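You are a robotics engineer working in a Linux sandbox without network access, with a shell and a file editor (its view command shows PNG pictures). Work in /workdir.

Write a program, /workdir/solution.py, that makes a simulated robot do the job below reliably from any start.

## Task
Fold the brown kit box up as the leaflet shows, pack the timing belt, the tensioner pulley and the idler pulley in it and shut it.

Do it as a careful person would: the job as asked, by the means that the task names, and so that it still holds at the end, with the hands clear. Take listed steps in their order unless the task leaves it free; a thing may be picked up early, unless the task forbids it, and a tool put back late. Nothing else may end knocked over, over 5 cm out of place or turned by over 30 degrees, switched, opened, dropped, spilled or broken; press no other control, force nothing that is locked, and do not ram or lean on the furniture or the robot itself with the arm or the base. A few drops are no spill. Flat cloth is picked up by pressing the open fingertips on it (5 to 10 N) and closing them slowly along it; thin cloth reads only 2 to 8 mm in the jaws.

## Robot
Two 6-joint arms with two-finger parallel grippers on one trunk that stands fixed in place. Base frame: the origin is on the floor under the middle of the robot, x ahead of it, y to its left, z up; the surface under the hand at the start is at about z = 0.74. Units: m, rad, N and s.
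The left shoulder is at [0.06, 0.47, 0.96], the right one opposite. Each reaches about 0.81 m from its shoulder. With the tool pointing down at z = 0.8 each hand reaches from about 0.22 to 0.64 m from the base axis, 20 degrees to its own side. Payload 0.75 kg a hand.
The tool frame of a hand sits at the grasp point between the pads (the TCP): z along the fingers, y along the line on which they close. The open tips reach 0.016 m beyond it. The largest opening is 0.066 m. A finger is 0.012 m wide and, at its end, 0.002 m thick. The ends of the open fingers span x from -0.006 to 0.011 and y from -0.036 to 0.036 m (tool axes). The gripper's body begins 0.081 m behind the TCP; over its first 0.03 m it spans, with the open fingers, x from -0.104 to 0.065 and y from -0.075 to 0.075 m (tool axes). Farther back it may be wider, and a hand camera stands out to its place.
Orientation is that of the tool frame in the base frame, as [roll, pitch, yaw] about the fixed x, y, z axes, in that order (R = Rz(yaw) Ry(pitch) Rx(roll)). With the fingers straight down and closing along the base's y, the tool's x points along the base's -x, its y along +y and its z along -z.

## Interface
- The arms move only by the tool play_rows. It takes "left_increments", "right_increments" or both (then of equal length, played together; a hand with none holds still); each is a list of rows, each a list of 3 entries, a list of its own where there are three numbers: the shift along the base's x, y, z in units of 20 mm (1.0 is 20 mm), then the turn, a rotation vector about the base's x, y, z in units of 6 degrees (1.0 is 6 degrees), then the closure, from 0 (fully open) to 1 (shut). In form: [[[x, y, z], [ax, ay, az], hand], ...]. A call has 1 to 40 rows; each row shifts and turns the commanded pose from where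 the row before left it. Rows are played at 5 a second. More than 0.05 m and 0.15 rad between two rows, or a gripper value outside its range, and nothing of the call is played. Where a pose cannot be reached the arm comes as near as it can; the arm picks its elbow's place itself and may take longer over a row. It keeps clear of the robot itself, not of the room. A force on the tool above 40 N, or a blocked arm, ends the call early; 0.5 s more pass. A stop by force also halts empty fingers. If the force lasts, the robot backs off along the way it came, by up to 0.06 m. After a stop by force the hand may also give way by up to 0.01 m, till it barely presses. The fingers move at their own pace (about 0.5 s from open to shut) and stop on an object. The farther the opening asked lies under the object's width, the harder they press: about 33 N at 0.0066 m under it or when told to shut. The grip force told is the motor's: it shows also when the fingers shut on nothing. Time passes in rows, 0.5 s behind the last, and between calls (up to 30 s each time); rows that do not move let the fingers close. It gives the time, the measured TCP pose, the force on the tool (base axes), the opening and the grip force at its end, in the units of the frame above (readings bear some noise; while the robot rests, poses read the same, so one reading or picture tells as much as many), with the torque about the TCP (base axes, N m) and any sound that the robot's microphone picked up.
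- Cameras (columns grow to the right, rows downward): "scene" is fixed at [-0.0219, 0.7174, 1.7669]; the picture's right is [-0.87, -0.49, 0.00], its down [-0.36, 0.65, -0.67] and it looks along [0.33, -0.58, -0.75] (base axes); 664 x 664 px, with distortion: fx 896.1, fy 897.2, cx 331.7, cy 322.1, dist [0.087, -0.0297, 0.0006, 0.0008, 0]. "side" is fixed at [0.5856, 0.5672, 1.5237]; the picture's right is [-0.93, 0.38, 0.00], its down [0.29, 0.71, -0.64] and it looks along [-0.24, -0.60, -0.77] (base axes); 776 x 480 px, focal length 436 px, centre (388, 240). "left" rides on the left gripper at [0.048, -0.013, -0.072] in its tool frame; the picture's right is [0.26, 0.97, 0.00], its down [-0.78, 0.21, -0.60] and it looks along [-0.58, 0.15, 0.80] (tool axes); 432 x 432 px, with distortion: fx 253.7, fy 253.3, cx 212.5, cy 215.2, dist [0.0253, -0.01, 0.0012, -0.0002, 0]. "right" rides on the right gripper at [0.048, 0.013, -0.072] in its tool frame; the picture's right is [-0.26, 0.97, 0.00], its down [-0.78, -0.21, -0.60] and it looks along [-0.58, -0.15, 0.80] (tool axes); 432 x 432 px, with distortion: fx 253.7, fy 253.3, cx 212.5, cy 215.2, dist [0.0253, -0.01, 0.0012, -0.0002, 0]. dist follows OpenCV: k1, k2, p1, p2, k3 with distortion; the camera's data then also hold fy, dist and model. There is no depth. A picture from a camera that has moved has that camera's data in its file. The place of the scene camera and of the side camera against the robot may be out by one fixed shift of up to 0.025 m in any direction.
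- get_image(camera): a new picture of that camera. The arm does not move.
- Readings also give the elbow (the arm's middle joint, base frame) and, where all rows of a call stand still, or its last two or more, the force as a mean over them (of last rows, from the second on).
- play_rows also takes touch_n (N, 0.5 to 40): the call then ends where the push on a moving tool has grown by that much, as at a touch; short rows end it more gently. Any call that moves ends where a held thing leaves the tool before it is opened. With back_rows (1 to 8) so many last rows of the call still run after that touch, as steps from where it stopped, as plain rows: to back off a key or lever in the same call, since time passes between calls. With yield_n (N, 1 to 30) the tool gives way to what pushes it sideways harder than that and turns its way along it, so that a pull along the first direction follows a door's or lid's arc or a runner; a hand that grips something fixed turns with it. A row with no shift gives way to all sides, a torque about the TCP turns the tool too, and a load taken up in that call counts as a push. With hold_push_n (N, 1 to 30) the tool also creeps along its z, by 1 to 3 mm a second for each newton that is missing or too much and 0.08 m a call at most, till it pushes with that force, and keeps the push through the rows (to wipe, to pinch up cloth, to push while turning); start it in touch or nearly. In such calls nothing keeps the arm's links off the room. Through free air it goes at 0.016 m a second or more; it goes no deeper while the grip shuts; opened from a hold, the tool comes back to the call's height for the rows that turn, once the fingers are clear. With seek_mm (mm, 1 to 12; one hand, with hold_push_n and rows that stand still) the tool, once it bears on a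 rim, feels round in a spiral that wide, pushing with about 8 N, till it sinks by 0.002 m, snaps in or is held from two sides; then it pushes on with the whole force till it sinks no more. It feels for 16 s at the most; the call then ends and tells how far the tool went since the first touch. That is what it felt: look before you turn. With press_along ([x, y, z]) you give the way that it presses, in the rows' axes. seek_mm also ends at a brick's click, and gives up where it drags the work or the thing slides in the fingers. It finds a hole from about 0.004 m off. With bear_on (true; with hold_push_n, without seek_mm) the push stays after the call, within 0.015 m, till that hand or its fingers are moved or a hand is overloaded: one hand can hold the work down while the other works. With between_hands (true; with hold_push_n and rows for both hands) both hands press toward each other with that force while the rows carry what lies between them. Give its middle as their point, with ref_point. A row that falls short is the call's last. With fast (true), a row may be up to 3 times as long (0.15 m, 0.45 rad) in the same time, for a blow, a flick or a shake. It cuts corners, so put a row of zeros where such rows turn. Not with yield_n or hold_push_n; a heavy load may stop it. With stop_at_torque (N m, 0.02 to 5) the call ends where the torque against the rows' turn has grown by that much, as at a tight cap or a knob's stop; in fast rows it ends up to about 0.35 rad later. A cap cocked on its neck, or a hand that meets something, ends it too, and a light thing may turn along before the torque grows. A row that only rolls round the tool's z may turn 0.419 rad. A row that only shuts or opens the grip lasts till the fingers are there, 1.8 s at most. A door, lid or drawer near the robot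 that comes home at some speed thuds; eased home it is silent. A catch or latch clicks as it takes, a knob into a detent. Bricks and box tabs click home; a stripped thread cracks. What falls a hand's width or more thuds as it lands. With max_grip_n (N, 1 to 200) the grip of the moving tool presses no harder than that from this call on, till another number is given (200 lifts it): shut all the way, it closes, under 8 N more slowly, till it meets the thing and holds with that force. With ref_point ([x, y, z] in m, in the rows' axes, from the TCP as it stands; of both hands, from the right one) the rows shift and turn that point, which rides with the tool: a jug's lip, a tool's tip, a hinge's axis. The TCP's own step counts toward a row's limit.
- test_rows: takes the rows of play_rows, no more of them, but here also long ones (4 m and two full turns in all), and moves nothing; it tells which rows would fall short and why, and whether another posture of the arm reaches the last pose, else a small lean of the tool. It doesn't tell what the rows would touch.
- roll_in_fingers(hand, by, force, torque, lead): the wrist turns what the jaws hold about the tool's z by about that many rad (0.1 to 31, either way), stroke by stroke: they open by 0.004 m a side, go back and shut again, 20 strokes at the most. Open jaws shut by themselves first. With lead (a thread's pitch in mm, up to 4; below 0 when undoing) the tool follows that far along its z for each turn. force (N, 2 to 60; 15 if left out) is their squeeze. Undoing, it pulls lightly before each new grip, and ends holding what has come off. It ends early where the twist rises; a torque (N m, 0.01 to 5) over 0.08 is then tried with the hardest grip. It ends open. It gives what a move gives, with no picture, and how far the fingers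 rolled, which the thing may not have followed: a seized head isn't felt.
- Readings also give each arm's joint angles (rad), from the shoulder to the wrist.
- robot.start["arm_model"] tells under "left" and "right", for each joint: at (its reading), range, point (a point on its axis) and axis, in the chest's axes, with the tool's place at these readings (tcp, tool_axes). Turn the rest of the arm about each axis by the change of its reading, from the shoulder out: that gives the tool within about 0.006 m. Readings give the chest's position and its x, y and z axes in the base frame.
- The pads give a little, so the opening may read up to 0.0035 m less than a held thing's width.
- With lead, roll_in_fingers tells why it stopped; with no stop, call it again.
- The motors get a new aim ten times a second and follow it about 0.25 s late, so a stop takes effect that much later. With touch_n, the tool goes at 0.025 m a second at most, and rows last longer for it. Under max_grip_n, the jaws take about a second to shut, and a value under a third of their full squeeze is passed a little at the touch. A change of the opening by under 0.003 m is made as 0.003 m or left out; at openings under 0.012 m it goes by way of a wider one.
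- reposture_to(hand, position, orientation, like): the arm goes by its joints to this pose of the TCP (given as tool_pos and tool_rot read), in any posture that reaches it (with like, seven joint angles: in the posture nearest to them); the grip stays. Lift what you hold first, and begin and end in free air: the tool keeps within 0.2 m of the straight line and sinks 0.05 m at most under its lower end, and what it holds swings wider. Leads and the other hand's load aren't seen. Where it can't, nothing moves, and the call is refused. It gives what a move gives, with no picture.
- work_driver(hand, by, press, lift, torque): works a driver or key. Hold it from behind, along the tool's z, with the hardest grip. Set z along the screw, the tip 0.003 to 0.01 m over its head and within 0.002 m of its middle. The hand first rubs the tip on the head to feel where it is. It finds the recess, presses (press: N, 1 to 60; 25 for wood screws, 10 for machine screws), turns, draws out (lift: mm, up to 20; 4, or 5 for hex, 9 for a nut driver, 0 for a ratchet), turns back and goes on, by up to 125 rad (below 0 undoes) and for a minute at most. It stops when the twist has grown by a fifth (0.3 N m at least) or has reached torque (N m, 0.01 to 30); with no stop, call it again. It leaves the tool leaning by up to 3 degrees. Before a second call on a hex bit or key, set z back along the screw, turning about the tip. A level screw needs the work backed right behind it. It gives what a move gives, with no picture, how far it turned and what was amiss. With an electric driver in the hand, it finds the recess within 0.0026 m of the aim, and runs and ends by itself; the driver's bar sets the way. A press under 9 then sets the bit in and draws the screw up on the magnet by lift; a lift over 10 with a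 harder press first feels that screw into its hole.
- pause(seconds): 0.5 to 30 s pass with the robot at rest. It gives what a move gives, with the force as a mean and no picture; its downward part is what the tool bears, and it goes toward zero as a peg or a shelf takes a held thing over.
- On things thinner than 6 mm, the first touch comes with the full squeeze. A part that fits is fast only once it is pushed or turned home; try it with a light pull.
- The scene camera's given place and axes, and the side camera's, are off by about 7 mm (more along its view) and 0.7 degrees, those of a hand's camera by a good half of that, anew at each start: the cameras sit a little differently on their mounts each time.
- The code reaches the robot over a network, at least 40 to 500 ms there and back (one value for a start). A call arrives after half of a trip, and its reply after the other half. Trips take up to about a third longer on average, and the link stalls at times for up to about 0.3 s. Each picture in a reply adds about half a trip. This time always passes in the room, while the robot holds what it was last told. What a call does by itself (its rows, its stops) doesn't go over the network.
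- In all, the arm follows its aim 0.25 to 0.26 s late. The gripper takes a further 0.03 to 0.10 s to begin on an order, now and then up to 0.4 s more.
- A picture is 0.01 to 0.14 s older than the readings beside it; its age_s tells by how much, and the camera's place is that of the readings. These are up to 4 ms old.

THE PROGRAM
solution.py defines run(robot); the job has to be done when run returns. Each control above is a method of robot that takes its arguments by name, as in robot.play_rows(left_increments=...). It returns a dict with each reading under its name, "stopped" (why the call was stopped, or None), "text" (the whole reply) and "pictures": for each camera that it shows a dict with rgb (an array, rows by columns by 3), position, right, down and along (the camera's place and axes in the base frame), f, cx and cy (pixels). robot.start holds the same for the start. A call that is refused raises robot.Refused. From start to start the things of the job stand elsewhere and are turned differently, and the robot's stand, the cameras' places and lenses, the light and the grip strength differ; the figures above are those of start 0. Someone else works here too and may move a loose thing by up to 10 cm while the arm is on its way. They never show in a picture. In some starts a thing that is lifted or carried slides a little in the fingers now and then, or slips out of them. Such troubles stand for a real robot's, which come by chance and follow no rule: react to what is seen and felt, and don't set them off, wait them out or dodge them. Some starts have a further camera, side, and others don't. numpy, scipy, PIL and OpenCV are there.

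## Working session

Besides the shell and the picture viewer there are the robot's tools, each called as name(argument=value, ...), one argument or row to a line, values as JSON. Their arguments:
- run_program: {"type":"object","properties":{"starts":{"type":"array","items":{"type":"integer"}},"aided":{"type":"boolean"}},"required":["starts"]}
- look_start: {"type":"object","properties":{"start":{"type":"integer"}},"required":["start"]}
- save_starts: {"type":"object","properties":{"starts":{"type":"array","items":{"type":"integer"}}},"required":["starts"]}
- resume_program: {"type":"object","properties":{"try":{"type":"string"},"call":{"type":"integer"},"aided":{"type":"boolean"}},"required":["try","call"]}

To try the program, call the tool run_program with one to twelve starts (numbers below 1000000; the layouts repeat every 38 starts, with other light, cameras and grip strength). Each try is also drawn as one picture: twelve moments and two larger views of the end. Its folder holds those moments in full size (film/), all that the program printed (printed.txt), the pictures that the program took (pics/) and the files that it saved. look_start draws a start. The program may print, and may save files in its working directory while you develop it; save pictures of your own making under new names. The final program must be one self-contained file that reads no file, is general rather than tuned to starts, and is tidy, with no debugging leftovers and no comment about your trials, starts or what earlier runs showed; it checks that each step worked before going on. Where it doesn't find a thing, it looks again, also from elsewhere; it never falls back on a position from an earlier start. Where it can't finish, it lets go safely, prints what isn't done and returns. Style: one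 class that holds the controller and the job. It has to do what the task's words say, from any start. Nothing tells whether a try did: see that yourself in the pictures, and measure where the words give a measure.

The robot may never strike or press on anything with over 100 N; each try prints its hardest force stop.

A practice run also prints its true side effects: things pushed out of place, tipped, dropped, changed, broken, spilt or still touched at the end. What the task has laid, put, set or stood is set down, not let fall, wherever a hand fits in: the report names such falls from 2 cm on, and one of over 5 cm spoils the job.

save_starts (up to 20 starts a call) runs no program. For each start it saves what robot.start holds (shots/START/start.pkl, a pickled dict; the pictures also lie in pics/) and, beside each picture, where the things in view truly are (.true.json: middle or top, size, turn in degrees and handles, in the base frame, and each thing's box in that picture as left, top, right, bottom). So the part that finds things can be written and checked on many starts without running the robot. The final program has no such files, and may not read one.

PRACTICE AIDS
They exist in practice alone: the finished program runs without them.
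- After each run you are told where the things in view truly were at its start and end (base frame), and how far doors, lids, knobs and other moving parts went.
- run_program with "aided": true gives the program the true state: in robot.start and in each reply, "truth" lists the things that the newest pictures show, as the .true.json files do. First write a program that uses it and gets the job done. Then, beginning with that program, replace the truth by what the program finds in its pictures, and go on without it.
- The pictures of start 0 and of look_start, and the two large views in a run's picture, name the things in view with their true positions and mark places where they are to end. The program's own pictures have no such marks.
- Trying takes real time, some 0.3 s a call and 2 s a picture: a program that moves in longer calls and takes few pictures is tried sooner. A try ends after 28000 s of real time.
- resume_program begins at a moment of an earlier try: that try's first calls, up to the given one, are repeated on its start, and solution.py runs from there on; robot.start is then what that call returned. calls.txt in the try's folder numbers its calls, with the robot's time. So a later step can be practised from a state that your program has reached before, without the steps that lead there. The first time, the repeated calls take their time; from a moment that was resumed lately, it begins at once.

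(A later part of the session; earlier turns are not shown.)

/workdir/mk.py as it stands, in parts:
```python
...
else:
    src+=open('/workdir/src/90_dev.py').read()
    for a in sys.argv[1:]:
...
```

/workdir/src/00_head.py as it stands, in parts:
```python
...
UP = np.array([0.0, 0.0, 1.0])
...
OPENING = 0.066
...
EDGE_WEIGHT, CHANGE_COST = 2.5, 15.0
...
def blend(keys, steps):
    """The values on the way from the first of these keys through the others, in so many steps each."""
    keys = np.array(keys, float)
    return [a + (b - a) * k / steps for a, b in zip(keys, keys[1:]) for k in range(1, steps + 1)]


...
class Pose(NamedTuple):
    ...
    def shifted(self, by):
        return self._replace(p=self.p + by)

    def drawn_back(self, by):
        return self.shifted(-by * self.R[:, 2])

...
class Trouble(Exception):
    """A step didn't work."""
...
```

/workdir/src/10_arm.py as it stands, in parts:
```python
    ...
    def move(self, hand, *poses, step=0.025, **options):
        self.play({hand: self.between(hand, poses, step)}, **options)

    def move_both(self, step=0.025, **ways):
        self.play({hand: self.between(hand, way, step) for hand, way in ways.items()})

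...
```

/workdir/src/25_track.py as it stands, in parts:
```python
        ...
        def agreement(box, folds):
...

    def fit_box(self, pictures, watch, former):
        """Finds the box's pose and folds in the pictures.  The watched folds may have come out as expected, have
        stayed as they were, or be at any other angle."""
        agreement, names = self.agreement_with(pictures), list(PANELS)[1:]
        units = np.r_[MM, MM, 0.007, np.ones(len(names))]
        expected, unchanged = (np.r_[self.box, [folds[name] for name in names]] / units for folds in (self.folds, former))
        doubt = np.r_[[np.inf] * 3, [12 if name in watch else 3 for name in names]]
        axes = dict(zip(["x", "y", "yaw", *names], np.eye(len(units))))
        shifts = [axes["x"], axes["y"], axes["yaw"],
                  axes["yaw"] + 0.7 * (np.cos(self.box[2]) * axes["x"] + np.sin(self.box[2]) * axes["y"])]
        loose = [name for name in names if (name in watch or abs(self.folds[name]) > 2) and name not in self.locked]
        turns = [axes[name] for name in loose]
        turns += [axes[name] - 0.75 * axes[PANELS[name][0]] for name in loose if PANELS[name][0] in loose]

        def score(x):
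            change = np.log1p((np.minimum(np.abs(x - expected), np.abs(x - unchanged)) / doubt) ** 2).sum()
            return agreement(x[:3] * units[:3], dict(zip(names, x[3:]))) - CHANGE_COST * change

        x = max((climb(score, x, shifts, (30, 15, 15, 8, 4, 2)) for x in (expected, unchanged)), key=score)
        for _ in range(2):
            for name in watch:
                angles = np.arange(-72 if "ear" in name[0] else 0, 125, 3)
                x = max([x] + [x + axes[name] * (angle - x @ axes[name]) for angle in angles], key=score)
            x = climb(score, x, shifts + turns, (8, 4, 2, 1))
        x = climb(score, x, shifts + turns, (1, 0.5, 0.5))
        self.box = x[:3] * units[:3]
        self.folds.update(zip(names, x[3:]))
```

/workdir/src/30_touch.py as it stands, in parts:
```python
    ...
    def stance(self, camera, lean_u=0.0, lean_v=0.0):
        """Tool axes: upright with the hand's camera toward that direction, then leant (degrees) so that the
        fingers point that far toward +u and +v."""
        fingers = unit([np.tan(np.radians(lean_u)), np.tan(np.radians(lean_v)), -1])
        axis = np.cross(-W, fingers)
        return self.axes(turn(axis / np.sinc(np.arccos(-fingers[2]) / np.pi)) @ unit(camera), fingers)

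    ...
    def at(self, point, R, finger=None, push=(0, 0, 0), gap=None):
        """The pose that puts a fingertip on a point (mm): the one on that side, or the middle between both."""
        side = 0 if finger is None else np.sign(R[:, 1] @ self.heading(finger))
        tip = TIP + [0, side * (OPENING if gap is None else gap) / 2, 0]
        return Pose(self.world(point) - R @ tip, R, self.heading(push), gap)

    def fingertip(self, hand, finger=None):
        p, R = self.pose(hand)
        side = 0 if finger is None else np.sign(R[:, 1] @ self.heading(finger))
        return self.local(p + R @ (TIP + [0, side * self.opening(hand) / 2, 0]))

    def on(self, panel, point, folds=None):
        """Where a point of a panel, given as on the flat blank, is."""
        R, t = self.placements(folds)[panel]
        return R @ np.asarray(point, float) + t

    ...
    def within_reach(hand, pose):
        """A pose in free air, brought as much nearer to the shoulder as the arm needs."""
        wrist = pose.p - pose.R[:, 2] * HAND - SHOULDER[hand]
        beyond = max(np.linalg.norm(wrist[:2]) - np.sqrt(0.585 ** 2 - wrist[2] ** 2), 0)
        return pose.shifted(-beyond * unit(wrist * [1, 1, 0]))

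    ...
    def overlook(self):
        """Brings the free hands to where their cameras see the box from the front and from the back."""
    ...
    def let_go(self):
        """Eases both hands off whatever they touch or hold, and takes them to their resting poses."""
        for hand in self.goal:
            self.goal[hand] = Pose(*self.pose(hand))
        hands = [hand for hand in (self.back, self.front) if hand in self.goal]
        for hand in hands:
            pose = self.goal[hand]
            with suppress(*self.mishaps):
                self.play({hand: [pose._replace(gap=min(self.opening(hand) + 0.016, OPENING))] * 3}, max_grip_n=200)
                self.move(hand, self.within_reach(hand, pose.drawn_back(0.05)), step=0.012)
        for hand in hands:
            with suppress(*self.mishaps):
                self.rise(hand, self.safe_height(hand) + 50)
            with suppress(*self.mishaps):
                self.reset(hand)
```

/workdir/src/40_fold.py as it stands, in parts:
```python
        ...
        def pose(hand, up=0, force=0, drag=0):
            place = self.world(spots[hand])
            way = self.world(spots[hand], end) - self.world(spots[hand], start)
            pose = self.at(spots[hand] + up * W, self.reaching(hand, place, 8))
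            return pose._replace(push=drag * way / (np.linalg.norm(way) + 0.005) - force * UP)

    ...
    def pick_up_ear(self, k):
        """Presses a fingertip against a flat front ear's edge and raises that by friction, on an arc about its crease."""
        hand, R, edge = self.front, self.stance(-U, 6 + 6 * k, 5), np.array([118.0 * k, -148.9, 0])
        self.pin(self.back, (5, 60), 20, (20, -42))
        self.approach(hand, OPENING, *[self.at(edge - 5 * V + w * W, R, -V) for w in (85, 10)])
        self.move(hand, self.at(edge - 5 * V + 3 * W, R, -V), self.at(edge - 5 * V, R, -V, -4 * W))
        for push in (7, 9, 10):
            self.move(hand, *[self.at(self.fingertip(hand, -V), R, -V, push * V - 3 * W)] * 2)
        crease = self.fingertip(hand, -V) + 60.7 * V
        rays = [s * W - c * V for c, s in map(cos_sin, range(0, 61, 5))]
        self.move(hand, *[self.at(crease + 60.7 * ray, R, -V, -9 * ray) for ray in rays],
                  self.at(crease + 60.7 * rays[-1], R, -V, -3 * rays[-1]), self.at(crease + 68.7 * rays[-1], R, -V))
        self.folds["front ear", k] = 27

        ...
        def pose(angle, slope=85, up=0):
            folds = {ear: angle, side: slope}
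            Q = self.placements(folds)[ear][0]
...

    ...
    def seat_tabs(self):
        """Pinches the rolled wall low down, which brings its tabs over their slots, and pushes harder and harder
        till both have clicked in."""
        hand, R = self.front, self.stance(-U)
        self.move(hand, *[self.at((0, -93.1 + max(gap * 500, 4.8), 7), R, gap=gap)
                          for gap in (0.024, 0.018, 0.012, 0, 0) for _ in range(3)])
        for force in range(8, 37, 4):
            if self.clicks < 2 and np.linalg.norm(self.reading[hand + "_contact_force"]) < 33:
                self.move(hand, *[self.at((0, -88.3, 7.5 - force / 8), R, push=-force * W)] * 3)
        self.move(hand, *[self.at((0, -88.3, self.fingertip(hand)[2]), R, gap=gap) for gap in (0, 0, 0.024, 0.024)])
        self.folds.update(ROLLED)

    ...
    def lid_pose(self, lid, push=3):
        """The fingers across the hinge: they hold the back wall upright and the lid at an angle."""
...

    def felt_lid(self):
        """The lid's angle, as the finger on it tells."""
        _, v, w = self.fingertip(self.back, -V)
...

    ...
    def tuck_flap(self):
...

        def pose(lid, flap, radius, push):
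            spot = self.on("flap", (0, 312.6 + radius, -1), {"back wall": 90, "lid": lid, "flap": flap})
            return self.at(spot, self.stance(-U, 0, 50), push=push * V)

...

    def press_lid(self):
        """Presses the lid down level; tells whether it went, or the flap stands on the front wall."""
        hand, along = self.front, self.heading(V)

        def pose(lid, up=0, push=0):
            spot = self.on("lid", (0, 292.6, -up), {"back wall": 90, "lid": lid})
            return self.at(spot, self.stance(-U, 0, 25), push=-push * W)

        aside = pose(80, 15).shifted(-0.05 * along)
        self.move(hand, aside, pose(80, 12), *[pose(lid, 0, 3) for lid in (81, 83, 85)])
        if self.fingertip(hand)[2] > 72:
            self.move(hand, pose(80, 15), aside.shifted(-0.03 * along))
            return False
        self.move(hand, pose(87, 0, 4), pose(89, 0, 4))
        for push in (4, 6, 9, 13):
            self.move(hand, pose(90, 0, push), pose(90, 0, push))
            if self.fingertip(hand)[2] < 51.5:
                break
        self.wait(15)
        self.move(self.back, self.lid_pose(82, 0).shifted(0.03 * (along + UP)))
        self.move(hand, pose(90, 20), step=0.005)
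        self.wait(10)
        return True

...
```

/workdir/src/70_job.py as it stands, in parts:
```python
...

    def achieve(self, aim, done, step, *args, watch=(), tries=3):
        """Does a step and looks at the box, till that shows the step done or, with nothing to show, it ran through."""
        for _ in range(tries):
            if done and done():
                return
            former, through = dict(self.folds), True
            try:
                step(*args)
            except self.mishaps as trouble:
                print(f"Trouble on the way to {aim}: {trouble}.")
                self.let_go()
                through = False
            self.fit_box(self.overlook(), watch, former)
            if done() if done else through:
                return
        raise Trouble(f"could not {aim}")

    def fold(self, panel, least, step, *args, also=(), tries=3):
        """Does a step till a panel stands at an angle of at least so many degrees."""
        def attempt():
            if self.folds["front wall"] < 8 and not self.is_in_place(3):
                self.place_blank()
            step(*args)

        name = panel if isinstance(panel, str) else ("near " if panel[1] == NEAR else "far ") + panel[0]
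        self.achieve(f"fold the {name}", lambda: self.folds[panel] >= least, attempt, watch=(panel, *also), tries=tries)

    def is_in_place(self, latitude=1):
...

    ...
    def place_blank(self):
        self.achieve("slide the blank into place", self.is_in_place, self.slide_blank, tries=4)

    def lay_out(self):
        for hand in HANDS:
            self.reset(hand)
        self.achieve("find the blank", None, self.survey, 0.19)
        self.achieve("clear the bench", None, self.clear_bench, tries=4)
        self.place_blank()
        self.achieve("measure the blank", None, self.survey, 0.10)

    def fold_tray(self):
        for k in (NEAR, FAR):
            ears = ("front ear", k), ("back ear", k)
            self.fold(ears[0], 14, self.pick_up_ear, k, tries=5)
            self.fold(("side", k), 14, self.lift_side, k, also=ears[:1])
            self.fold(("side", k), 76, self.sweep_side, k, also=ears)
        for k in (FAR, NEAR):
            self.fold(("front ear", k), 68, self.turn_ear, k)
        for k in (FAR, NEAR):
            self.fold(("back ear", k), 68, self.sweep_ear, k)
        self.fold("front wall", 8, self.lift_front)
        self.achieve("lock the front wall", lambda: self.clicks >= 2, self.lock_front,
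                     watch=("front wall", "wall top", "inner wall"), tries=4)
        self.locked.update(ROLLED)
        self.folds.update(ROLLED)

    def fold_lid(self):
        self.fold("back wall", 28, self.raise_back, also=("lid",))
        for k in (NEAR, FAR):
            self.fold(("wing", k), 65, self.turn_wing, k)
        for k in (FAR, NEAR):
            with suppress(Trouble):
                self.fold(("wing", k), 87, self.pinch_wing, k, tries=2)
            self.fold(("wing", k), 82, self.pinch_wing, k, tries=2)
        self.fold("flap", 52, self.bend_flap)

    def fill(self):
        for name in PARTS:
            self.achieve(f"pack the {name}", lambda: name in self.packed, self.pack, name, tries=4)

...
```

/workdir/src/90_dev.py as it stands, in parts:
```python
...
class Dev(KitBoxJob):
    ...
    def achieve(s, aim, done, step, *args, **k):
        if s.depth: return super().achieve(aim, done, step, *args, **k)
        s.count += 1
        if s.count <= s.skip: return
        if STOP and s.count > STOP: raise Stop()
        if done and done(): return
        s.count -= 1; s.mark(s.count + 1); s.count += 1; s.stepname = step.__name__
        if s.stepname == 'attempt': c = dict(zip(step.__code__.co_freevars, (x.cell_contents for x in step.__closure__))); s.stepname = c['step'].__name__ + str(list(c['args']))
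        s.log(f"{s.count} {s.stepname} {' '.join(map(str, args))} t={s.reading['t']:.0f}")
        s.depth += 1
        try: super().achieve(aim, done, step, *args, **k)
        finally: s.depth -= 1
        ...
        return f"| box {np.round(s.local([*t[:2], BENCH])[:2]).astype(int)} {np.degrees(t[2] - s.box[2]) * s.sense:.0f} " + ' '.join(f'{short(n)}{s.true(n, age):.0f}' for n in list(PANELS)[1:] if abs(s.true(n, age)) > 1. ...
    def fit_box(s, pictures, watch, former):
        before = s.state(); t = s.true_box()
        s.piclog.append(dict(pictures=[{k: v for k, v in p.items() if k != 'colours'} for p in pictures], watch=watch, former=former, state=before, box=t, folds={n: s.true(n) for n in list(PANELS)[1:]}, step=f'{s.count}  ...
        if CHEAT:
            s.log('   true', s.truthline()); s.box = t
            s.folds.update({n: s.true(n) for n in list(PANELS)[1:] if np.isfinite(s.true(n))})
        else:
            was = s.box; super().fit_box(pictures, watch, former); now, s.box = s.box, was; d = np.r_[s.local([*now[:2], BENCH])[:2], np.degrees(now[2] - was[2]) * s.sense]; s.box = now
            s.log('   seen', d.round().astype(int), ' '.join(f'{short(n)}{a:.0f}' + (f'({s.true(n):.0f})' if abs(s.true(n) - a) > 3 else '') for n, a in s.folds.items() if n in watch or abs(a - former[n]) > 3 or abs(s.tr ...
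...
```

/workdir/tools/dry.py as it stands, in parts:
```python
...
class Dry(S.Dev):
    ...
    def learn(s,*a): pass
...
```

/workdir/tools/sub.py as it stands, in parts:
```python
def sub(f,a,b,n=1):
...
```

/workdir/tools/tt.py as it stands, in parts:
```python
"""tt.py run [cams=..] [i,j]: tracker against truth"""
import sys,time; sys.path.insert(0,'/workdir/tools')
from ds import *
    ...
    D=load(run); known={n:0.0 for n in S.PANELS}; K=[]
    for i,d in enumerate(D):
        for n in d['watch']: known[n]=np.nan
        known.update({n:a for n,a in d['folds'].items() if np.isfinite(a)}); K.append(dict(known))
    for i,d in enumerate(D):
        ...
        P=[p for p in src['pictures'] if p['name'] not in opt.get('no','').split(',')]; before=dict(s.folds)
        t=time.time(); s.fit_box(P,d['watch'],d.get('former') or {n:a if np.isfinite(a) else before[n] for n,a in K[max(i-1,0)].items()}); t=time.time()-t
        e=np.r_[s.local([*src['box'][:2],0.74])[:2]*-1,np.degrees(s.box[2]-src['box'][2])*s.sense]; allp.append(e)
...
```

```bash
cd /workdir && for r in 119 161 232 218; do grep -B1 -A1 'seat_tabs:' runs/065_start$r/log.txt | cut -c1-140 | sed 's/sN.*//' | grep -v '^--'; echo; done
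```

```text
      .roll_front:989 F[  3.4 -78.9   7.3] e[ 3.3 -0.8  0.3] F[-5 -4  6] g29.1 | box [-3  1] -1 fw90 wt98 iw57 
      .seat_tabs:996 F[  3.1 -87.3   7.5] e[3.  0.9 0.5] F[ 3  4 -4] g8.3 | box [-2  2] 0 fw90 wt70 iw110 
      .seat_tabs:1000 F[  3.1 -87.3   7.6] e[3.  0.9 1.1] F[-1  1  9] g8.3 | box [-2  2] 0 fw90 wt70 iw110 
      .seat_tabs:1000 F[  3.3 -87.3   7.5] e[3.1 0.9 1.5] F[ 1  2 15] g8.3 | box [-2  2] 0 fw90 wt70 iw110 
      .seat_tabs:1000 F[  3.3 -87.4   7.5] e[3.1 0.8 2.1] F[ 2  2 22] g8.3 | box [-2  2] 0 fw90 wt71 iw110 
      .seat_tabs:1000 F[  3.3 -87.4   7.4] e[3.1 0.8 2.5] F[ 0  2 25] g8.3 | box [-2  2] 0 fw90 wt72 iw108 
      .seat_tabs:1000 F[  3.4 -87.5   7.2] e[3.2 0.7 2.7] F[ 0  1 30] g8.3 | box [-2  2] 0 fw90 wt74 iw106 
      .seat_tabs:1000 F[  3.3 -87.7   6.8] e[3.1 0.5 2.8] F[ 1  0 33] g8.3 | box [-2  2] 0 fw90 wt77 iw103 
   >> heard: click, click
      .seat_tabs:1000 F[  3.3 -87.8   6.4] e[3.1 0.4 3. ] F[ 0  0 39] g8.3 | box [-2  2] 0 fw90 wt80 iw100 
      .seat_tabs:1001 F[  1.5 -88.5   6.1] e[ 1.5 -0.2 -0.3] F[ 4  4 -2] g24.2 | box [-3  2] -1 fw90 wt81 iw98 
   seen [-2  3  0] fw90 wt54(81) iw93(98) feN100(90) sF87 feF98(90) [-2  0

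      .roll_front:989 F[  1.6 -76.    9.6] e[1.6 2.  2.6] F[-3 -3  6] g29.1 | box [-2  3] 0 fw90 wt98 iw56 
      .seat_tabs:996 F[  1.8 -85.2   9.9] e[1.8 3.1 3. ] F[5 7 0] g8.3 | box [-2  4] 0 fw90 wt71 iw109 
      .seat_tabs:1000 F[  1.8 -85.1   9.7] e[1.7 3.1 3.2] F[-1  0  9] g8.3 | box [-2  4] 0 fw90 wt71 iw109 
      .seat_tabs:1000 F[  1.7 -85.1   9.7] e[1.6 3.1 3.7] F[ 1  4 14] g8.3 | box [-2  4] 0 fw90 wt71 iw109 
      .seat_tabs:1000 F[  1.7 -84.9   9.4] e[1.6 3.2 3.9] F[ 1  1 18] g8.3 | box [-2  4] 1 fw90 wt73 iw108 
      .seat_tabs:1000 F[  1.6 -84.9   9.2] e[1.5 3.2 4.3] F[ 0  1 24] g8.3 | box [-2  4] 1 fw90 wt75 iw105 
   >> heard: click, click
      .seat_tabs:1000 F[  1.7 -84.8   8.4] e[1.6 3.3 3.9] F[-2 -1 29] g8.3 | box [-2  4] 1 fw90 wt80 iw100 
      .seat_tabs:1001 F[  0.5 -87.4   8.9] e[0.5 0.9 0.4] F[ 3  4 -2] g24.5 | box [-2  4] 1 fw90 wt80 iw99 
   seen [-2  4  1] fw90 wt81 iw108(99) sF89 feF98(90) [0 0

      .roll_front:989 F[  3.3 -79.4   7.4] e[ 3.3 -1.3  0.4] F[-5 -7  7] g29.0 | box [ 0 -1] -0 fw90 wt98 iw56 
      .seat_tabs:996 F[  3.3 -89.2   7.9] e[ 3.3 -1.   0.9] F[ 4  2 -1] g8.3 | box [ 0 -1] -0 fw90 wt71 iw109 
      .seat_tabs:1000 F[  3.4 -89.3   8. ] e[ 3.4 -1.1  1.5] F[-2 -2 10] g8.3 | box [ 0 -1] -0 fw90 wt71 iw109 
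      .seat_tabs:1000 F[  3.6 -89.4   8.1] e[ 3.5 -1.2  2.1] F[ 1 -1 18] g8.3 | box [ 0 -1] -0 fw90 wt71 iw109 
      .seat_tabs:1000 F[  3.5 -89.5   8.1] e[ 3.5 -1.3  2.6] F[-4 -4 22] g8.3 | box [ 0 -1] -0 fw90 wt72 iw108 
      .seat_tabs:1000 F[  3.7 -89.6   7.9] e[ 3.6 -1.4  2.9] F[-3 -4 26] g8.3 | box [ 0 -1] -0 fw90 wt74 iw106 
      .seat_tabs:1000 F[  3.7 -89.7   7.7] e[ 3.6 -1.5  3.2] F[-1 -2 33] g8.3 | box [ 0 -1] -0 fw90 wt76 iw104 
      .seat_tabs:1001 F[  2.4 -89.8   7.1] e[ 2.4 -1.5 -0.6] F[ 1  1 -2] g24.4 | box [ 0 -1] -0 fw90 wt79 iw100 
   seen [ 2 -1  0] fw90 wt55(79) iw92(100) sF88 feF84(90) [-1  0
      .lock_front:1009 F[ -0.  -87.9   6.9] e[-0.1  0.4 -0.1] F[1 0 1] g30.0 | box [-1  0] -0 fw90 wt79 iw100 
      .seat_tabs:996 F[  1.  -87.5   6.7] e[ 1.   0.8 -0.3] F[5 5 0] g8.3 | box [-1  0] -0 fw90 wt80 iw101 
      .seat_tabs:1000 F[  1.1 -87.6   6.8] e[1.1 0.6 0.3] F[3 3 8] g8.3 | box [-1  0] -0 fw90 wt80 iw101 
      .seat_tabs:1000 F[  1.2 -87.7   6.9] e[1.1 0.5 0.9] F[ 1  1 13] g8.3 | box [-1  0] -0 fw90 wt80 iw101 
      .seat_tabs:1000 F[  1.3 -87.8   6.9] e[1.2 0.4 1.4] F[ 0  1 21] g8.3 | box [-1  0] -0 fw90 wt80 iw101 
      .seat_tabs:1000 F[  1.4 -87.9   7. ] e[1.3 0.3 2. ] F[-2  0 26] g8.3 | box [-1  0] -0 fw90 wt80 iw101 
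   >> heard: click, click
      .seat_tabs:1000 F[  1.4 -87.9   7. ] e[1.3 0.3 2.6] F[-1  1 31] g8.3 | box [-1  0] -0 fw90 wt80 iw100 
      .seat_tabs:1001 F[ -0.5 -89.1   6.2] e[-0.4 -0.8 -0.9] F[ 2  3 -3] g24.1 | box [-1  0] -0 fw90 wt80 iw99 
   seen [0 0 0] fw90 wt56(80) iw91(99) feF84(90) [-1  0

      .roll_front:989 F[  0.3 -78.1   9.6] e[ 0.3 -0.1  2.6] F[-4 -4  6] g29.1 | box [-2  2] 0 fw90 wt98 iw55 
      .seat_tabs:996 F[  0.8 -86.8  10.1] e[0.8 1.3 3.1] F[3 5 0] g8.3 | box [-2  3] 0 fw90 wt71 iw109 
      .seat_tabs:1000 F[  0.8 -86.8  10. ] e[0.8 1.3 3.5] F[-3  0  8] g8.3 | box [-2  3] 1 fw90 wt71 iw109 
      .seat_tabs:1000 F[  0.9 -86.8   9.7] e[0.9 1.3 3.7] F[ 1  3 15] g8.6 | box [-2  3] 1 fw90 wt72 iw108 
      .seat_tabs:1000 F[  0.8 -86.9   9.2] e[0.8 1.2 3.7] F[ 1  1 19] g8.6 | box [-2  3] 1 fw90 wt76 iw104 
   >> heard: click, click
      .seat_tabs:1000 F[  1.2 -86.8   8.6] e[1.1 1.3 3.6] F[ 0  2 23] g8.6 | box [-2  3] 1 fw90 wt80 iw100 
      .seat_tabs:1001 F[  0.9 -91.1   8.7] e[ 1.  -2.9  0.1] F[ 3  3 -3] g24.4 | box [-2  3] 1 fw90 wt80 iw99 
   seen [-1  3  1] fw90 wt58(80) iw90(99) feN85(90) sF88 feF98(90) beF181(-1) [-1  0
```

```bash
cd /workdir && for r in 232 119 161; do sed -n '/^28 /,$p' runs/065_start$r/log.txt | sed 's/sN[0-9-]* //; s/sF[0-9-]* //; s/fw[0-9]* wt[0-9]* iw[0-9]* //; s/fe[NF][0-9]* //g' | cut -c1-210; echo; done
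```

```text
28 shut_lid  t=1300
      .bring_lid_over:1167 F[  -1.7 -107.1   30.7] e[-1.6 -2.1 -1.3] F[-3 -4  3] g0.0 | box [0 0] -1 bw38 lid7 flap64 beN86 wN91 beF91
      .bring_lid_over:1168 F[ -0.5 -95.6  31.2] e[-0.5 -0.6 -0.8] F[-4 -2  2] g0.0 | box [0 0] -1 bw38 lid7 flap64 beN86 wN91 beF91
      .bring_lid_over:1169 B[ -0.6 305.1  51.4] e[-0.5  0.6  0.2] F[ 4  1 -3] g66.0 | box [0 0] -1 bw38 lid7 flap64 wN91 beF91 wF94
      .bring_lid_over:1170 B[ 3.3 68.9 60.7] e[3.1 0.9 3. ] F[-1  3 -2] g65.7 | box [0 0] -1 bw90 lid56 flap64 beN90 wN91 beF91 wF94
      .bring_lid_over:1171 F[   3.3 -139.3   32.3] e[3.3 0.7 0.2] F[ 4  2 -4] g0.0 | box [0 0] -1 bw90 lid56 flap64 beN90 wN91 beF91 wF94
      .tuck_flap:1181 B[ 3.3 63.5 55.9] e[ 3.2 -1.   3.4] F[-4  6  3] g66.0 | box [ 0 -1] -1 bw90 lid67 flap64 beN90 wN91 beF91 wF94
      .tuck_flap:1184 F[  -0.8 -109.9   85.2] e[-0.7  0.5 -0.9] F[-4 -4  2] g0.0 | box [ 0 -1] -1 bw90 lid68 flap64 beN90 wN91 beF91 wF94
      .tuck_flap:1187 F[  3.3 -79.4  56.7] e[3.2 0.9 2.1] F[ 0 -2  2] g0.0 B[ 4.8 58.3 55.3] e[ 4.6 -4.1  6.6] F[-5  6  3] g66.0 | box [ 1 -4] -1 bw90 lid72 flap108 beN90 wN91 beF91 wF94
      .tuck_flap:1190 B[ 4.9 58.1 55.6] e[ 4.6 -3.8  8. ] F[-6  8  6] g65.7 | box [ 1 -5] -1 bw90 lid73 flap108 beN90 wN91 beF91 wF94
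      .tuck_flap:1190 B[ 4.8 57.5 56.5] e[ 4.5 -4.1 10. ] F[-5  9  7] g65.3 | box [ 1 -5] -1 bw90 lid73 flap108 beN90 wN91 beF91 wF94
      .tuck_flap:1190 B[ 5.3 56.2 57. ] e[ 5.1 -5.  11.6] F[-6  9  8] g65.3 | box [ 2 -6] -1 bw91 lid73 flap108 beN90 wN91 beF91 wF94
      .tuck_flap:1190 B[ 6.5 54.2 57.4] e[ 6.1 -6.6 13.2] F[-6 10 10] g65.3 | box [ 2 -8] -1 bw91 lid74 flap110 beN90 wN91 beF91 wF94
      .tuck_flap:1190 B[ 6.7 53.8 58.1] e[ 6.3 -6.7 15. ] F[-7  9 11] g65.3 | box [ 2 -9] -1 bw91 lid74 flap111 beN90 wN91 beF91 wF94
      .tuck_flap:1190 B[ 7.9 51.1 57.6] e[ 7.3 -9.3 16.7] F[-3  8 12] g65.3 | box [  3 -11] -1 bw91 lid74 flap114 beN90 wN91 beF91 wF94
      .tuck_flap:1190 B[ 7.9 49.3 55.1] e[  7.3 -11.1  16.3] F[2 1 9] g66.0 | box [  4 -13] -2 bw90 lid77 flap118 beN90 wN91 beF91 wF94
      .tuck_flap:1190 B[ 8.  48.7 52.8] e[  7.4 -11.7  16.2] F[ 2  1 12] g66.0 | box [  4 -13] -2 bw90 lid78 flap121 beN90 wN91 beF91 wF94
      .tuck_flap:1191 F[  4.8 -95.2  56.7] e[4.7 0.2 0.2] F[ 4  3 -4] g0.0 | box [  4 -13] -1 bw88 lid89 flap90 beN89 wN91 beF91 wF94
      .press_lid:1202 F[  0.4 -60.8  63. ] e[ 0.4  0.  -1.3] F[2 0 2] g0.0 | box [  4 -13] -1 bw87 lid91 flap88 beN89 wN91 beF90 wF94
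      .press_lid:1206 F[  0.4 -61.8  52.8] e[ 0.4 -0.3 -0.8] F[1 1 2] g0.0 | box [  4 -13] -1 bw87 lid92 flap88 beN89 wN91 beF90 wF94
      .press_lid:1208 F[  0.1 -61.8  49.4] e[ 0.1 -0.3 -1.6] F[-1  0  2] g0.0 | box [  4 -13] -1 bw88 lid93 flap87 beN89 wN91 beF90 wF94
      .press_lid:1212 B[ 2.2 92.1 77.1] e[ 2.1 -0.2 -0.4] F[ 4 -4 -2] g66.0 | box [  3 -13] -1 bw88 lid94 flap85 beN89 wN91 beF90 wF94
      .press_lid:1213 F[  1.7 -60.6  71.5] e[1.7 0.8 0.5] F[ 1  0 -3] g0.0 | box [  3 -13] -1 bw88 lid94 flap85 beN89 wN91 beF90 wF94
   seen [  4 -13  -1] bw89 lid93 flap70(85) wF81(94) [0 0

28 shut_lid  t=1559
      .bring_lid_over:1167 F[  -3.1 -106.8   31.3] e[-3.  -1.7 -0.7] F[-4 -3  2] g0.0 | box [-1  0] -1 bw38 lid7 flap65 beN86 wN95 beF90
      .bring_lid_over:1168 F[  0.2 -95.8  31.4] e[ 0.1 -0.8 -0.6] F[-3 -3  2] g0.0 | box [-1  1] -1 bw38 lid7 flap65 beN86 wN95 beF90
      .bring_lid_over:1169 B[  0.3 304.1  51. ] e[ 0.4 -0.3 -0.3] F[ 4  0 -5] g65.8 | box [-1  1] -1 bw38 lid7 flap65 wN95 beF90 wF88
      .bring_lid_over:1170 B[ 1.4 68.4 61.3] e[1.4 0.5 3.5] F[-1  2 -1] g65.8 | box [-1  1] -1 bw90 lid55 flap64 beN90 wN94 beF90 wF88
      .bring_lid_over:1171 F[   2.5 -138.8   32.9] e[2.4 1.2 0.9] F[ 4  3 -4] g0.0 | box [-1  1] -1 bw90 lid55 flap64 beN90 wN94 beF90 wF88
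      .tuck_flap:1181 B[ 1.6 64.1 55.7] e[ 1.6 -0.4  3.1] F[-6  5  2] g65.8 | box [-1  0] -1 bw90 lid68 flap64 beN90 wN94 beF90 wF88
      .tuck_flap:1184 F[   0.8 -110.8   86.3] e[ 0.8 -0.4  0.2] F[-5 -3  2] g0.0 | box [-1  0] -1 bw90 lid68 flap64 beN90 wN94 beF90 wF88
      .tuck_flap:1187 F[  3.5 -79.5  57.5] e[3.4 0.8 3. ] F[ 1 -1  1] g0.0 B[ 2.3 61.  52.8] e[ 2.2 -1.4  4.1] F[-6  9  3] g66.0 | box [ 0 -1] -1 bw90 lid75 flap107 beN90 wN94 beF90 wF88
      .tuck_flap:1190 B[ 2.6 60.8 52.9] e[ 2.5 -1.2  5.3] F[-6  8  4] g65.8 | box [ 0 -1] -1 bw90 lid76 flap107 beN90 wN94 beF90 wF88
      .tuck_flap:1190 B[ 2.9 60.4 52.4] e[ 2.7 -1.2  5.9] F[-7  8  4] g65.8 | box [ 0 -1] -1 bw90 lid77 flap107 beN90 wN94 beF90 wF88
      .tuck_flap:1190 B[ 3.  60.  51.3] e[ 2.8 -1.4  6. ] F[-6  9  4] g65.8 | box [ 0 -1] -1 bw90 lid79 flap107 beN90 wN94 beF90 wF88
      .tuck_flap:1190 B[ 3.3 59.6 50.9] e[ 3.2 -1.3  6.7] F[-6  9  5] g65.8 | box [ 0 -1] -1 bw90 lid80 flap106 beN90 wN94 beF90 wF88
      .tuck_flap:1191 F[  1.1 -93.1  56.5] e[1.  2.3 0. ] F[ 4  3 -4] g0.0 | box [ 0 -1] -1 bw90 lid81 flap96 beN90 wN94 beF90 wF88
      .press_lid:1202 F[  0.1 -60.5  63.5] e[ 0.1  0.3 -0.8] F[0 0 3] g0.0 | box [ 0 -2] -1 bw90 lid84 flap94 beN90 wN94 beF90 wF88
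      .press_lid:1206 F[  0.1 -61.1  53.1] e[ 0.1  0.3 -0.5] F[1 2 3] g0.0 | box [ 0 -2] -1 bw90 lid88 flap92 beN90 beF90 wF88
      .press_lid:1208 F[  0.1 -61.5  50.5] e[ 0.1 -0.  -0.5] F[1 2 3] g0.0 | box [ 0 -2] -1 bw90 lid89 flap91 beN90 beF90 wF88
      .press_lid:1212 B[ 3.1 93.5 77.9] e[3.  1.2 0.4] F[ 4 -4 -2] g65.8 | box [ 0 -4] -1 bw90 lid91 flap89 beN90 beF90 wF88
      .press_lid:1213 F[  0.2 -61.2  70.6] e[ 0.3  0.3 -0.3] F[-1 -1 -4] g0.0 | box [ 0 -4] -1 bw90 lid92 flap89 beN90 beF90 wF88
   seen [ 0 -3 -1] bw89 lid91 flap64(89) wF64(88) [ 0 -1

28 shut_lid  t=1166
      .bring_lid_over:1167 F[  -2.4 -108.9   31.7] e[-2.4 -3.8 -0.1] F[-3 -3  2] g0.0 | box [-2 -1] 0 bw38 lid7 flap64 beN88 wN94 beF89
      .bring_lid_over:1168 F[  1.1 -95.1  32. ] e[ 1.1 -0.   0. ] F[-4 -4  2] g0.0 | box [-2 -1] 0 bw38 lid7 flap64 beN88 wN94 beF89
      .bring_lid_over:1169 B[  0.1 304.8  51. ] e[ 0.2  0.4 -0.3] F[ 5  1 -5] g66.0 | box [-2 -1] 0 bw38 lid7 flap64 wN94 beF89 wF91
      .bring_lid_over:1170 B[ 2.8 68.9 59.6] e[2.7 0.9 1.8] F[-2  4 -1] g66.0 | box [-2 -1] 0 bw90 lid58 flap64 beN90 wN94 beF90 wF91
      .bring_lid_over:1171 F[   3.3 -139.4   32. ] e[3.2 0.6 0.1] F[ 3  3 -4] g0.0 | box [-2 -1] 0 bw90 lid58 flap64 beN90 wN94 beF90 wF91
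      .tuck_flap:1181 B[ 2.6 64.6 54.2] e[2.5 0.  1.6] F[-5  6  2] g65.8 | box [-2 -1] 0 bw90 lid70 flap64 beN90 wN94 beF90 wF91
      .tuck_flap:1184 F[  -0.5 -109.9   85.6] e[-0.5  0.5 -0.4] F[-5 -3  2] g0.0 | box [-2 -1] 0 bw90 lid70 flap64 beN90 wN94 beF90 wF91
      .tuck_flap:1187 F[  4.8 -80.5  56.1] e[ 4.6 -0.2  1.6] F[ 0 -2  2] g0.0 B[ 3.  60.7 51.8] e[ 2.8 -1.7  3.1] F[-6  9  2] g66.0 | box [-2 -3] 0 bw90 lid77 flap107 beN90 wN94 beF90 wF91
      .tuck_flap:1190 B[ 3.  60.7 51.6] e[ 2.8 -1.4  4. ] F[-6  9  3] g65.8 | box [-2 -3] 0 bw90 lid78 flap107 beN90 wN94 beF90 wF91
      .tuck_flap:1190 B[ 3.1 60.4 50.9] e[ 2.9 -1.2  4.4] F[-6  9  5] g66.0 | box [-2 -3] 0 bw90 lid79 flap108 beN90 wN94 beF90 wF91
      .tuck_flap:1190 B[ 3.3 60.  50.2] e[ 3.1 -1.3  4.8] F[-7 10  4] g65.6 | box [-2 -3] 0 bw90 lid81 flap107 beN90 wN94 beF90 wF91
      .tuck_flap:1191 F[  2.7 -94.   56. ] e[ 2.7  1.4 -0.4] F[ 3  4 -4] g0.0 | box [-2 -4] 0 bw90 lid81 flap96 beN90 wN94 beF90 wF91
      .press_lid:1202 F[  0.3 -61.1  64.4] e[ 0.3 -0.3  0.1] F[0 0 3] g0.0 | box [-2 -4] 0 bw90 lid84 flap94 beN90 beF90 wF91
      .press_lid:1206 F[  0.3 -61.8  53.5] e[ 0.3 -0.4 -0.2] F[1 1 3] g0.0 | box [-2 -4] 0 bw90 lid89 flap92 beN90 beF90 wF91
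      .press_lid:1208 F[  0.3 -62.3  50. ] e[ 0.3 -0.8 -1. ] F[0 1 4] g0.0 | box [-2 -4] 0 bw90 lid90 flap90 beN90 beF90 wF91
      .press_lid:1212 B[ 2.1 92.8 76.3] e[ 2.1  0.5 -1.2] F[ 5 -4 -2] g66.0 | box [-2 -6] 0 bw90 lid91 flap89 beN90 beF90 wF91
      .press_lid:1213 F[  2.4 -61.6  71.5] e[ 2.3 -0.2  0.5] F[ 0  1 -3] g0.0 | box [-2 -6] 0 bw90 lid92 flap89 beN90 beF90 wF91
   seen [ 0 -6 -1] bw90 lid91 flap69(89) beN84(90) wF84(91) [-1  0
```

```bash
cd /workdir && cp -r src /tmp/src_065 && cat > /tmp/e.py <<'EOF'
import sys; sys.path.insert(0,'/workdir/tools')
from sub import sub
# tracker bounds
sub('25_track.py','''    def fit_box(self, pictures, watch, former):
        """Finds the box's pose and folds in the pictures.  The watched folds may have come out as expected, have
        stayed as they were, or be at any other angle."""
''','''    def fit_box(self, pictures, former, watch, touched):
        """Finds the box's pose and folds in the pictures.  A fold lies near what is expected or what it was; one
        that the step has touched may be farther off, and a watched one at any angle."""
''')
sub('25_track.py','''        doubt = np.r_[[np.inf] * 3, [12 if name in watch else 3 for name in names]]
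''','''        doubt, limit = np.array([(np.inf, np.inf)] * 3 + [(12, 180) if name in watch else (12, 45) if name in touched
                                                         else (3, 12) for name in names]).T
''')
sub('25_track.py','''if (name in watch or abs(self.folds[name]) > 2) and''','''if (name in watch + touched or abs(self.folds[name]) > 2) and''')
sub('25_track.py','''            change = np.log1p((np.minimum(np.abs(x - expected), np.abs(x - unchanged)) / doubt) ** 2).sum()
            return agreement(x[:3] * units[:3], dict(zip(names, x[3:]))) - CHANGE_COST * change
''','''            change = np.minimum(np.abs(x - expected), np.abs(x - unchanged))
            if np.any(change > limit):
                return -np.inf
            return agreement(x[:3] * units[:3], dict(zip(names, x[3:]))) - CHANGE_COST * np.log1p((change / doubt) ** 2).sum()
''')
sub('25_track.py','for name in watch:\n                angles','for name in watch + touched:\n                angles')
# job
sub('70_job.py','''    def achieve(self, aim, done, step, *args, watch=(), tries=3):
        """Does a step and looks at the box, till that shows the step done or, with nothing to show, it ran through."""
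        for _ in range(tries):
            if done and done():
                return
''','''    def achieve(self, aim, done, step, *args, watch=(), touched=(), tries=3):
        """Does a step and looks at the box, till that shows the step done or, with nothing to show, it ran through."""
        for _ in range(tries):
''')
sub('70_job.py','self.fit_box(self.overlook(), watch, former)','self.fit_box(self.overlook(), former, watch, touched)')
sub('70_job.py','def fold(self, panel, least, step, *args, also=(), tries=3):','def fold(self, panel, least, step, *args, **options):')
sub('70_job.py','attempt, watch=(panel, *also), tries=tries)','attempt, watch=(panel,), **options)')
sub('70_job.py','also=ears[:1]','touched=ears[:1]'); sub('70_job.py','also=ears','touched=ears'); sub('70_job.py','also=("lid",)','touched=("lid",)')
sub('70_job.py','''        self.achieve("slide the blank into place", self.is_in_place, self.slide_blank, tries=4)
''','''        if not self.is_in_place():
            self.achieve("slide the blank into place", self.is_in_place, self.slide_blank, tries=4)
''')
sub('70_job.py','''            with suppress(Trouble):
                self.fold(("wing", k), 87, self.pinch_wing, k, tries=2)
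            self.fold(("wing", k), 82, self.pinch_wing, k, tries=2)
''','''            try:
                self.fold(("wing", k), 87, self.pinch_wing, k, tries=2)
            except Trouble:
                self.fold(("wing", k), 80, self.pinch_wing, k, tries=2)
''')
sub('70_job.py','self.clear_bench, tries=4)','self.clear_bench, tries=10)')
sub('70_job.py','self.pack, name, tries=4)','self.pack, name, tries=10)')
sub('70_job.py','self.pick_up_ear, k, tries=5)','self.pick_up_ear, k, tries=6)')
# ear
sub('40_fold.py','''        for push in (7, 9, 10):
''','''        start = self.fingertip(hand, -V)
        for lift in np.linspace(0.4, 1.6, 4):
            if (self.fingertip(hand, -V) - start) @ V < 2:
                self.move(hand, *[self.at(start + lift * (W + V), R, -V, 7 * V)] * 2)
        for push in (7, 9, 10):
''')
# tabs
sub('40_fold.py','''        for force in range(8, 37, 4):
            if self.clicks < 2 and np.linalg.norm(self.reading[hand + "_contact_force"]) < 33:
                self.move(hand, *[self.at((0, -88.3, 7.5 - force / 8), R, push=-force * W)] * 3)
''','''        force = 4
        for _ in range(14):
            if self.clicks < 2:
                force = min(force + np.clip((35 - np.linalg.norm(self.reading[hand + "_contact_force"])) / 1.8, 0, 4), 38)
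                self.move(hand, *[self.at((0, -88.3, 7.5 - force / 8), R, push=-force * W)] * 3)
''')
# tuck
s=open('/workdir/src/40_fold.py').read()
a=s.index('        def pose(lid, flap, radius, push):'); b=s.index('    def press_lid(self):')
s=s[:a]+'''        def pose(lid, flap, push):
            spot = self.on("flap", (0, 337.6, -1), {"back wall": 90, "lid": lid, "flap": flap})
            return self.at(spot, self.stance(-U, 0, 50), push=push * V)

        self.move(back, *map(self.lid_pose, (63, 66, 69, 72, 74)))
        lid = min(self.felt_lid() + 1, 80)
        if lid < 63:
            raise Trouble("the wings don't go in")
        self.move(front, *[pose(lid, 60, 0).shifted(-d * along) for d in (0.04, 0.015)])
        self.learn(front)
        keys = blend(((55, 0), (80, 2), (95, 4), (106, 5)), 4)
        self.move_both(**{front: [pose(lid, *key) for key in keys], back: [self.lid_pose(74, 3 + push) for _, push in keys]})
        for aim in range(76, 97, 2):
            if self.felt_lid() < 80:
                lid = min(self.felt_lid() + 3, 80)
                self.move_both(**{front: [pose(lid, min(142 - lid / 2, 106), 5)], back: [self.lid_pose(aim, 7)]})
        self.move(front, pose(lid, 102, 0).shifted(0.002 * UP - 0.015 * along))

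'''+s[b:]
open('/workdir/src/40_fold.py','w').write(s)
sub('30_touch.py','''self.move(hand, self.within_reach(hand, pose.drawn_back(0.05)), step=0.012)''','''self.move(hand, pose.drawn_back(0.012), self.within_reach(hand, pose.drawn_back(0.05))._replace(gap=OPENING),
                          step=0.012)''')
# dev
sub('90_dev.py','        if done and done(): return\n','')
sub('90_dev.py','def fit_box(s, pictures, watch, former):','def fit_box(s, pictures, former, watch, touched):')
sub('90_dev.py','watch=watch, former=former,','watch=watch, touched=touched, former=former,')
sub('90_dev.py','super().fit_box(pictures, watch, former)','super().fit_box(pictures, former, watch, touched); watch = watch + touched')
sub('/workdir/tools/tt.py',"s.fit_box(P,d['watch'],d.get('former') or {n:a if np.isfinite(a) else before[n] for n,a in K[max(i-1,0)].items()})","s.fit_box(P,d['former'],*d['split'])")
sub('/workdir/tools/tt.py',"    for i,d in enumerate(D):\n        for n in d['watch']: known","""    for i,d in enumerate(D):
        w=d['watch']; d['split']=(w,d['touched']) if 'touched' in d else (w,()) if len(w)==3 and isinstance(w[0],str) else (w[:1],w[1:]); d['watch']=d['split'][0]+d['split'][1]
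        for n in d['watch']: known""")
EOF
python3 /tmp/e.py && ./mk.py && (python3 tools/tt.py 065_start218 065_start119 q=1 > /tmp/a.txt & python3 tools/tt.py 065_start161 065_start232 q=1 > /tmp/b.txt; wait); cat /tmp/a.txt /tmp/b.txt | cut -c1-170
```

```text
065_start218 14 16 lock_front    1.5s [ 1.   0.5 -0.5] fw90/90 wt58/80 iw90/99 | feN85/90 feF98/90 beF181/-1
065_start218 25 28 shut_lid      1.3s [ 1.5 64.5 -0.2] bw33/13 lid27/26 flap108/62 | wN106/91 beF186/-1 wF100/88
065_start218 26 28 shut_lid      1.4s [ 0.5 95.  -1.4] bw48/9 lid5/nan flap140/62 | wN106/91 beF179/-10 wF132/88
065_start119 21 16 lock_front    1.2s [ 1.5 -0.2  0.8] fw90/90 wt54/81 iw93/98 | feN100/90 beN82/86 feF98/90
065_start119 34 28 shut_lid      1.2s [-0.2  0.9 -0. ] bw89/90 lid91/92 flap64/89 | beN86/90 wF82/88
pose mean [0.9 3.  0.3] sd [ 0.6 14.3  0.4] angles median 1.4 max 78.4
065_start161 16 16 lock_front    1.2s [ 0.3 -0.  -0.6] fw90/90 wt81/80 iw108/99 | feN85/90 feF98/90
065_start161 17 17 raise_back[]  0.8s [ 1.5  0.4 -0.4] bw44/40 lid2/7 | 
065_start161 26 28 shut_lid      1.4s [ 1.5  0.1 -0.8] bw90/90 lid91/92 flap69/89 | beN84/90 beF85/89 wF84/91
065_start232 15 16 lock_front    1.2s [ 1.3 -0.4  0.1] fw90/90 wt55/79 iw92/100 | feN86/90 feF84/90
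065_start232 16 16 lock_front    1.1s [ 1.  -0.4 -0.1] fw90/90 wt56/80 iw91/99 | feN86/90 feF84/90
065_start232 19 19 turn_wing[1]  0.7s [1.2 1.2 0.8] wF85/80 | 
065_start232 20 20 pinch_wing[1] 0.7s [-0.  -0.7 -0.2] wF98/94 | lid2/7
065_start232 26 28 shut_lid      1.3s [ 0.8  0.  -0. ] bw89/88 lid93/94 flap69/85 | wN96/91 wF86/94
pose mean [0.6 0.  0.1] sd [0.6 0.7 0.4] angles median 1.1 max 24.0
```

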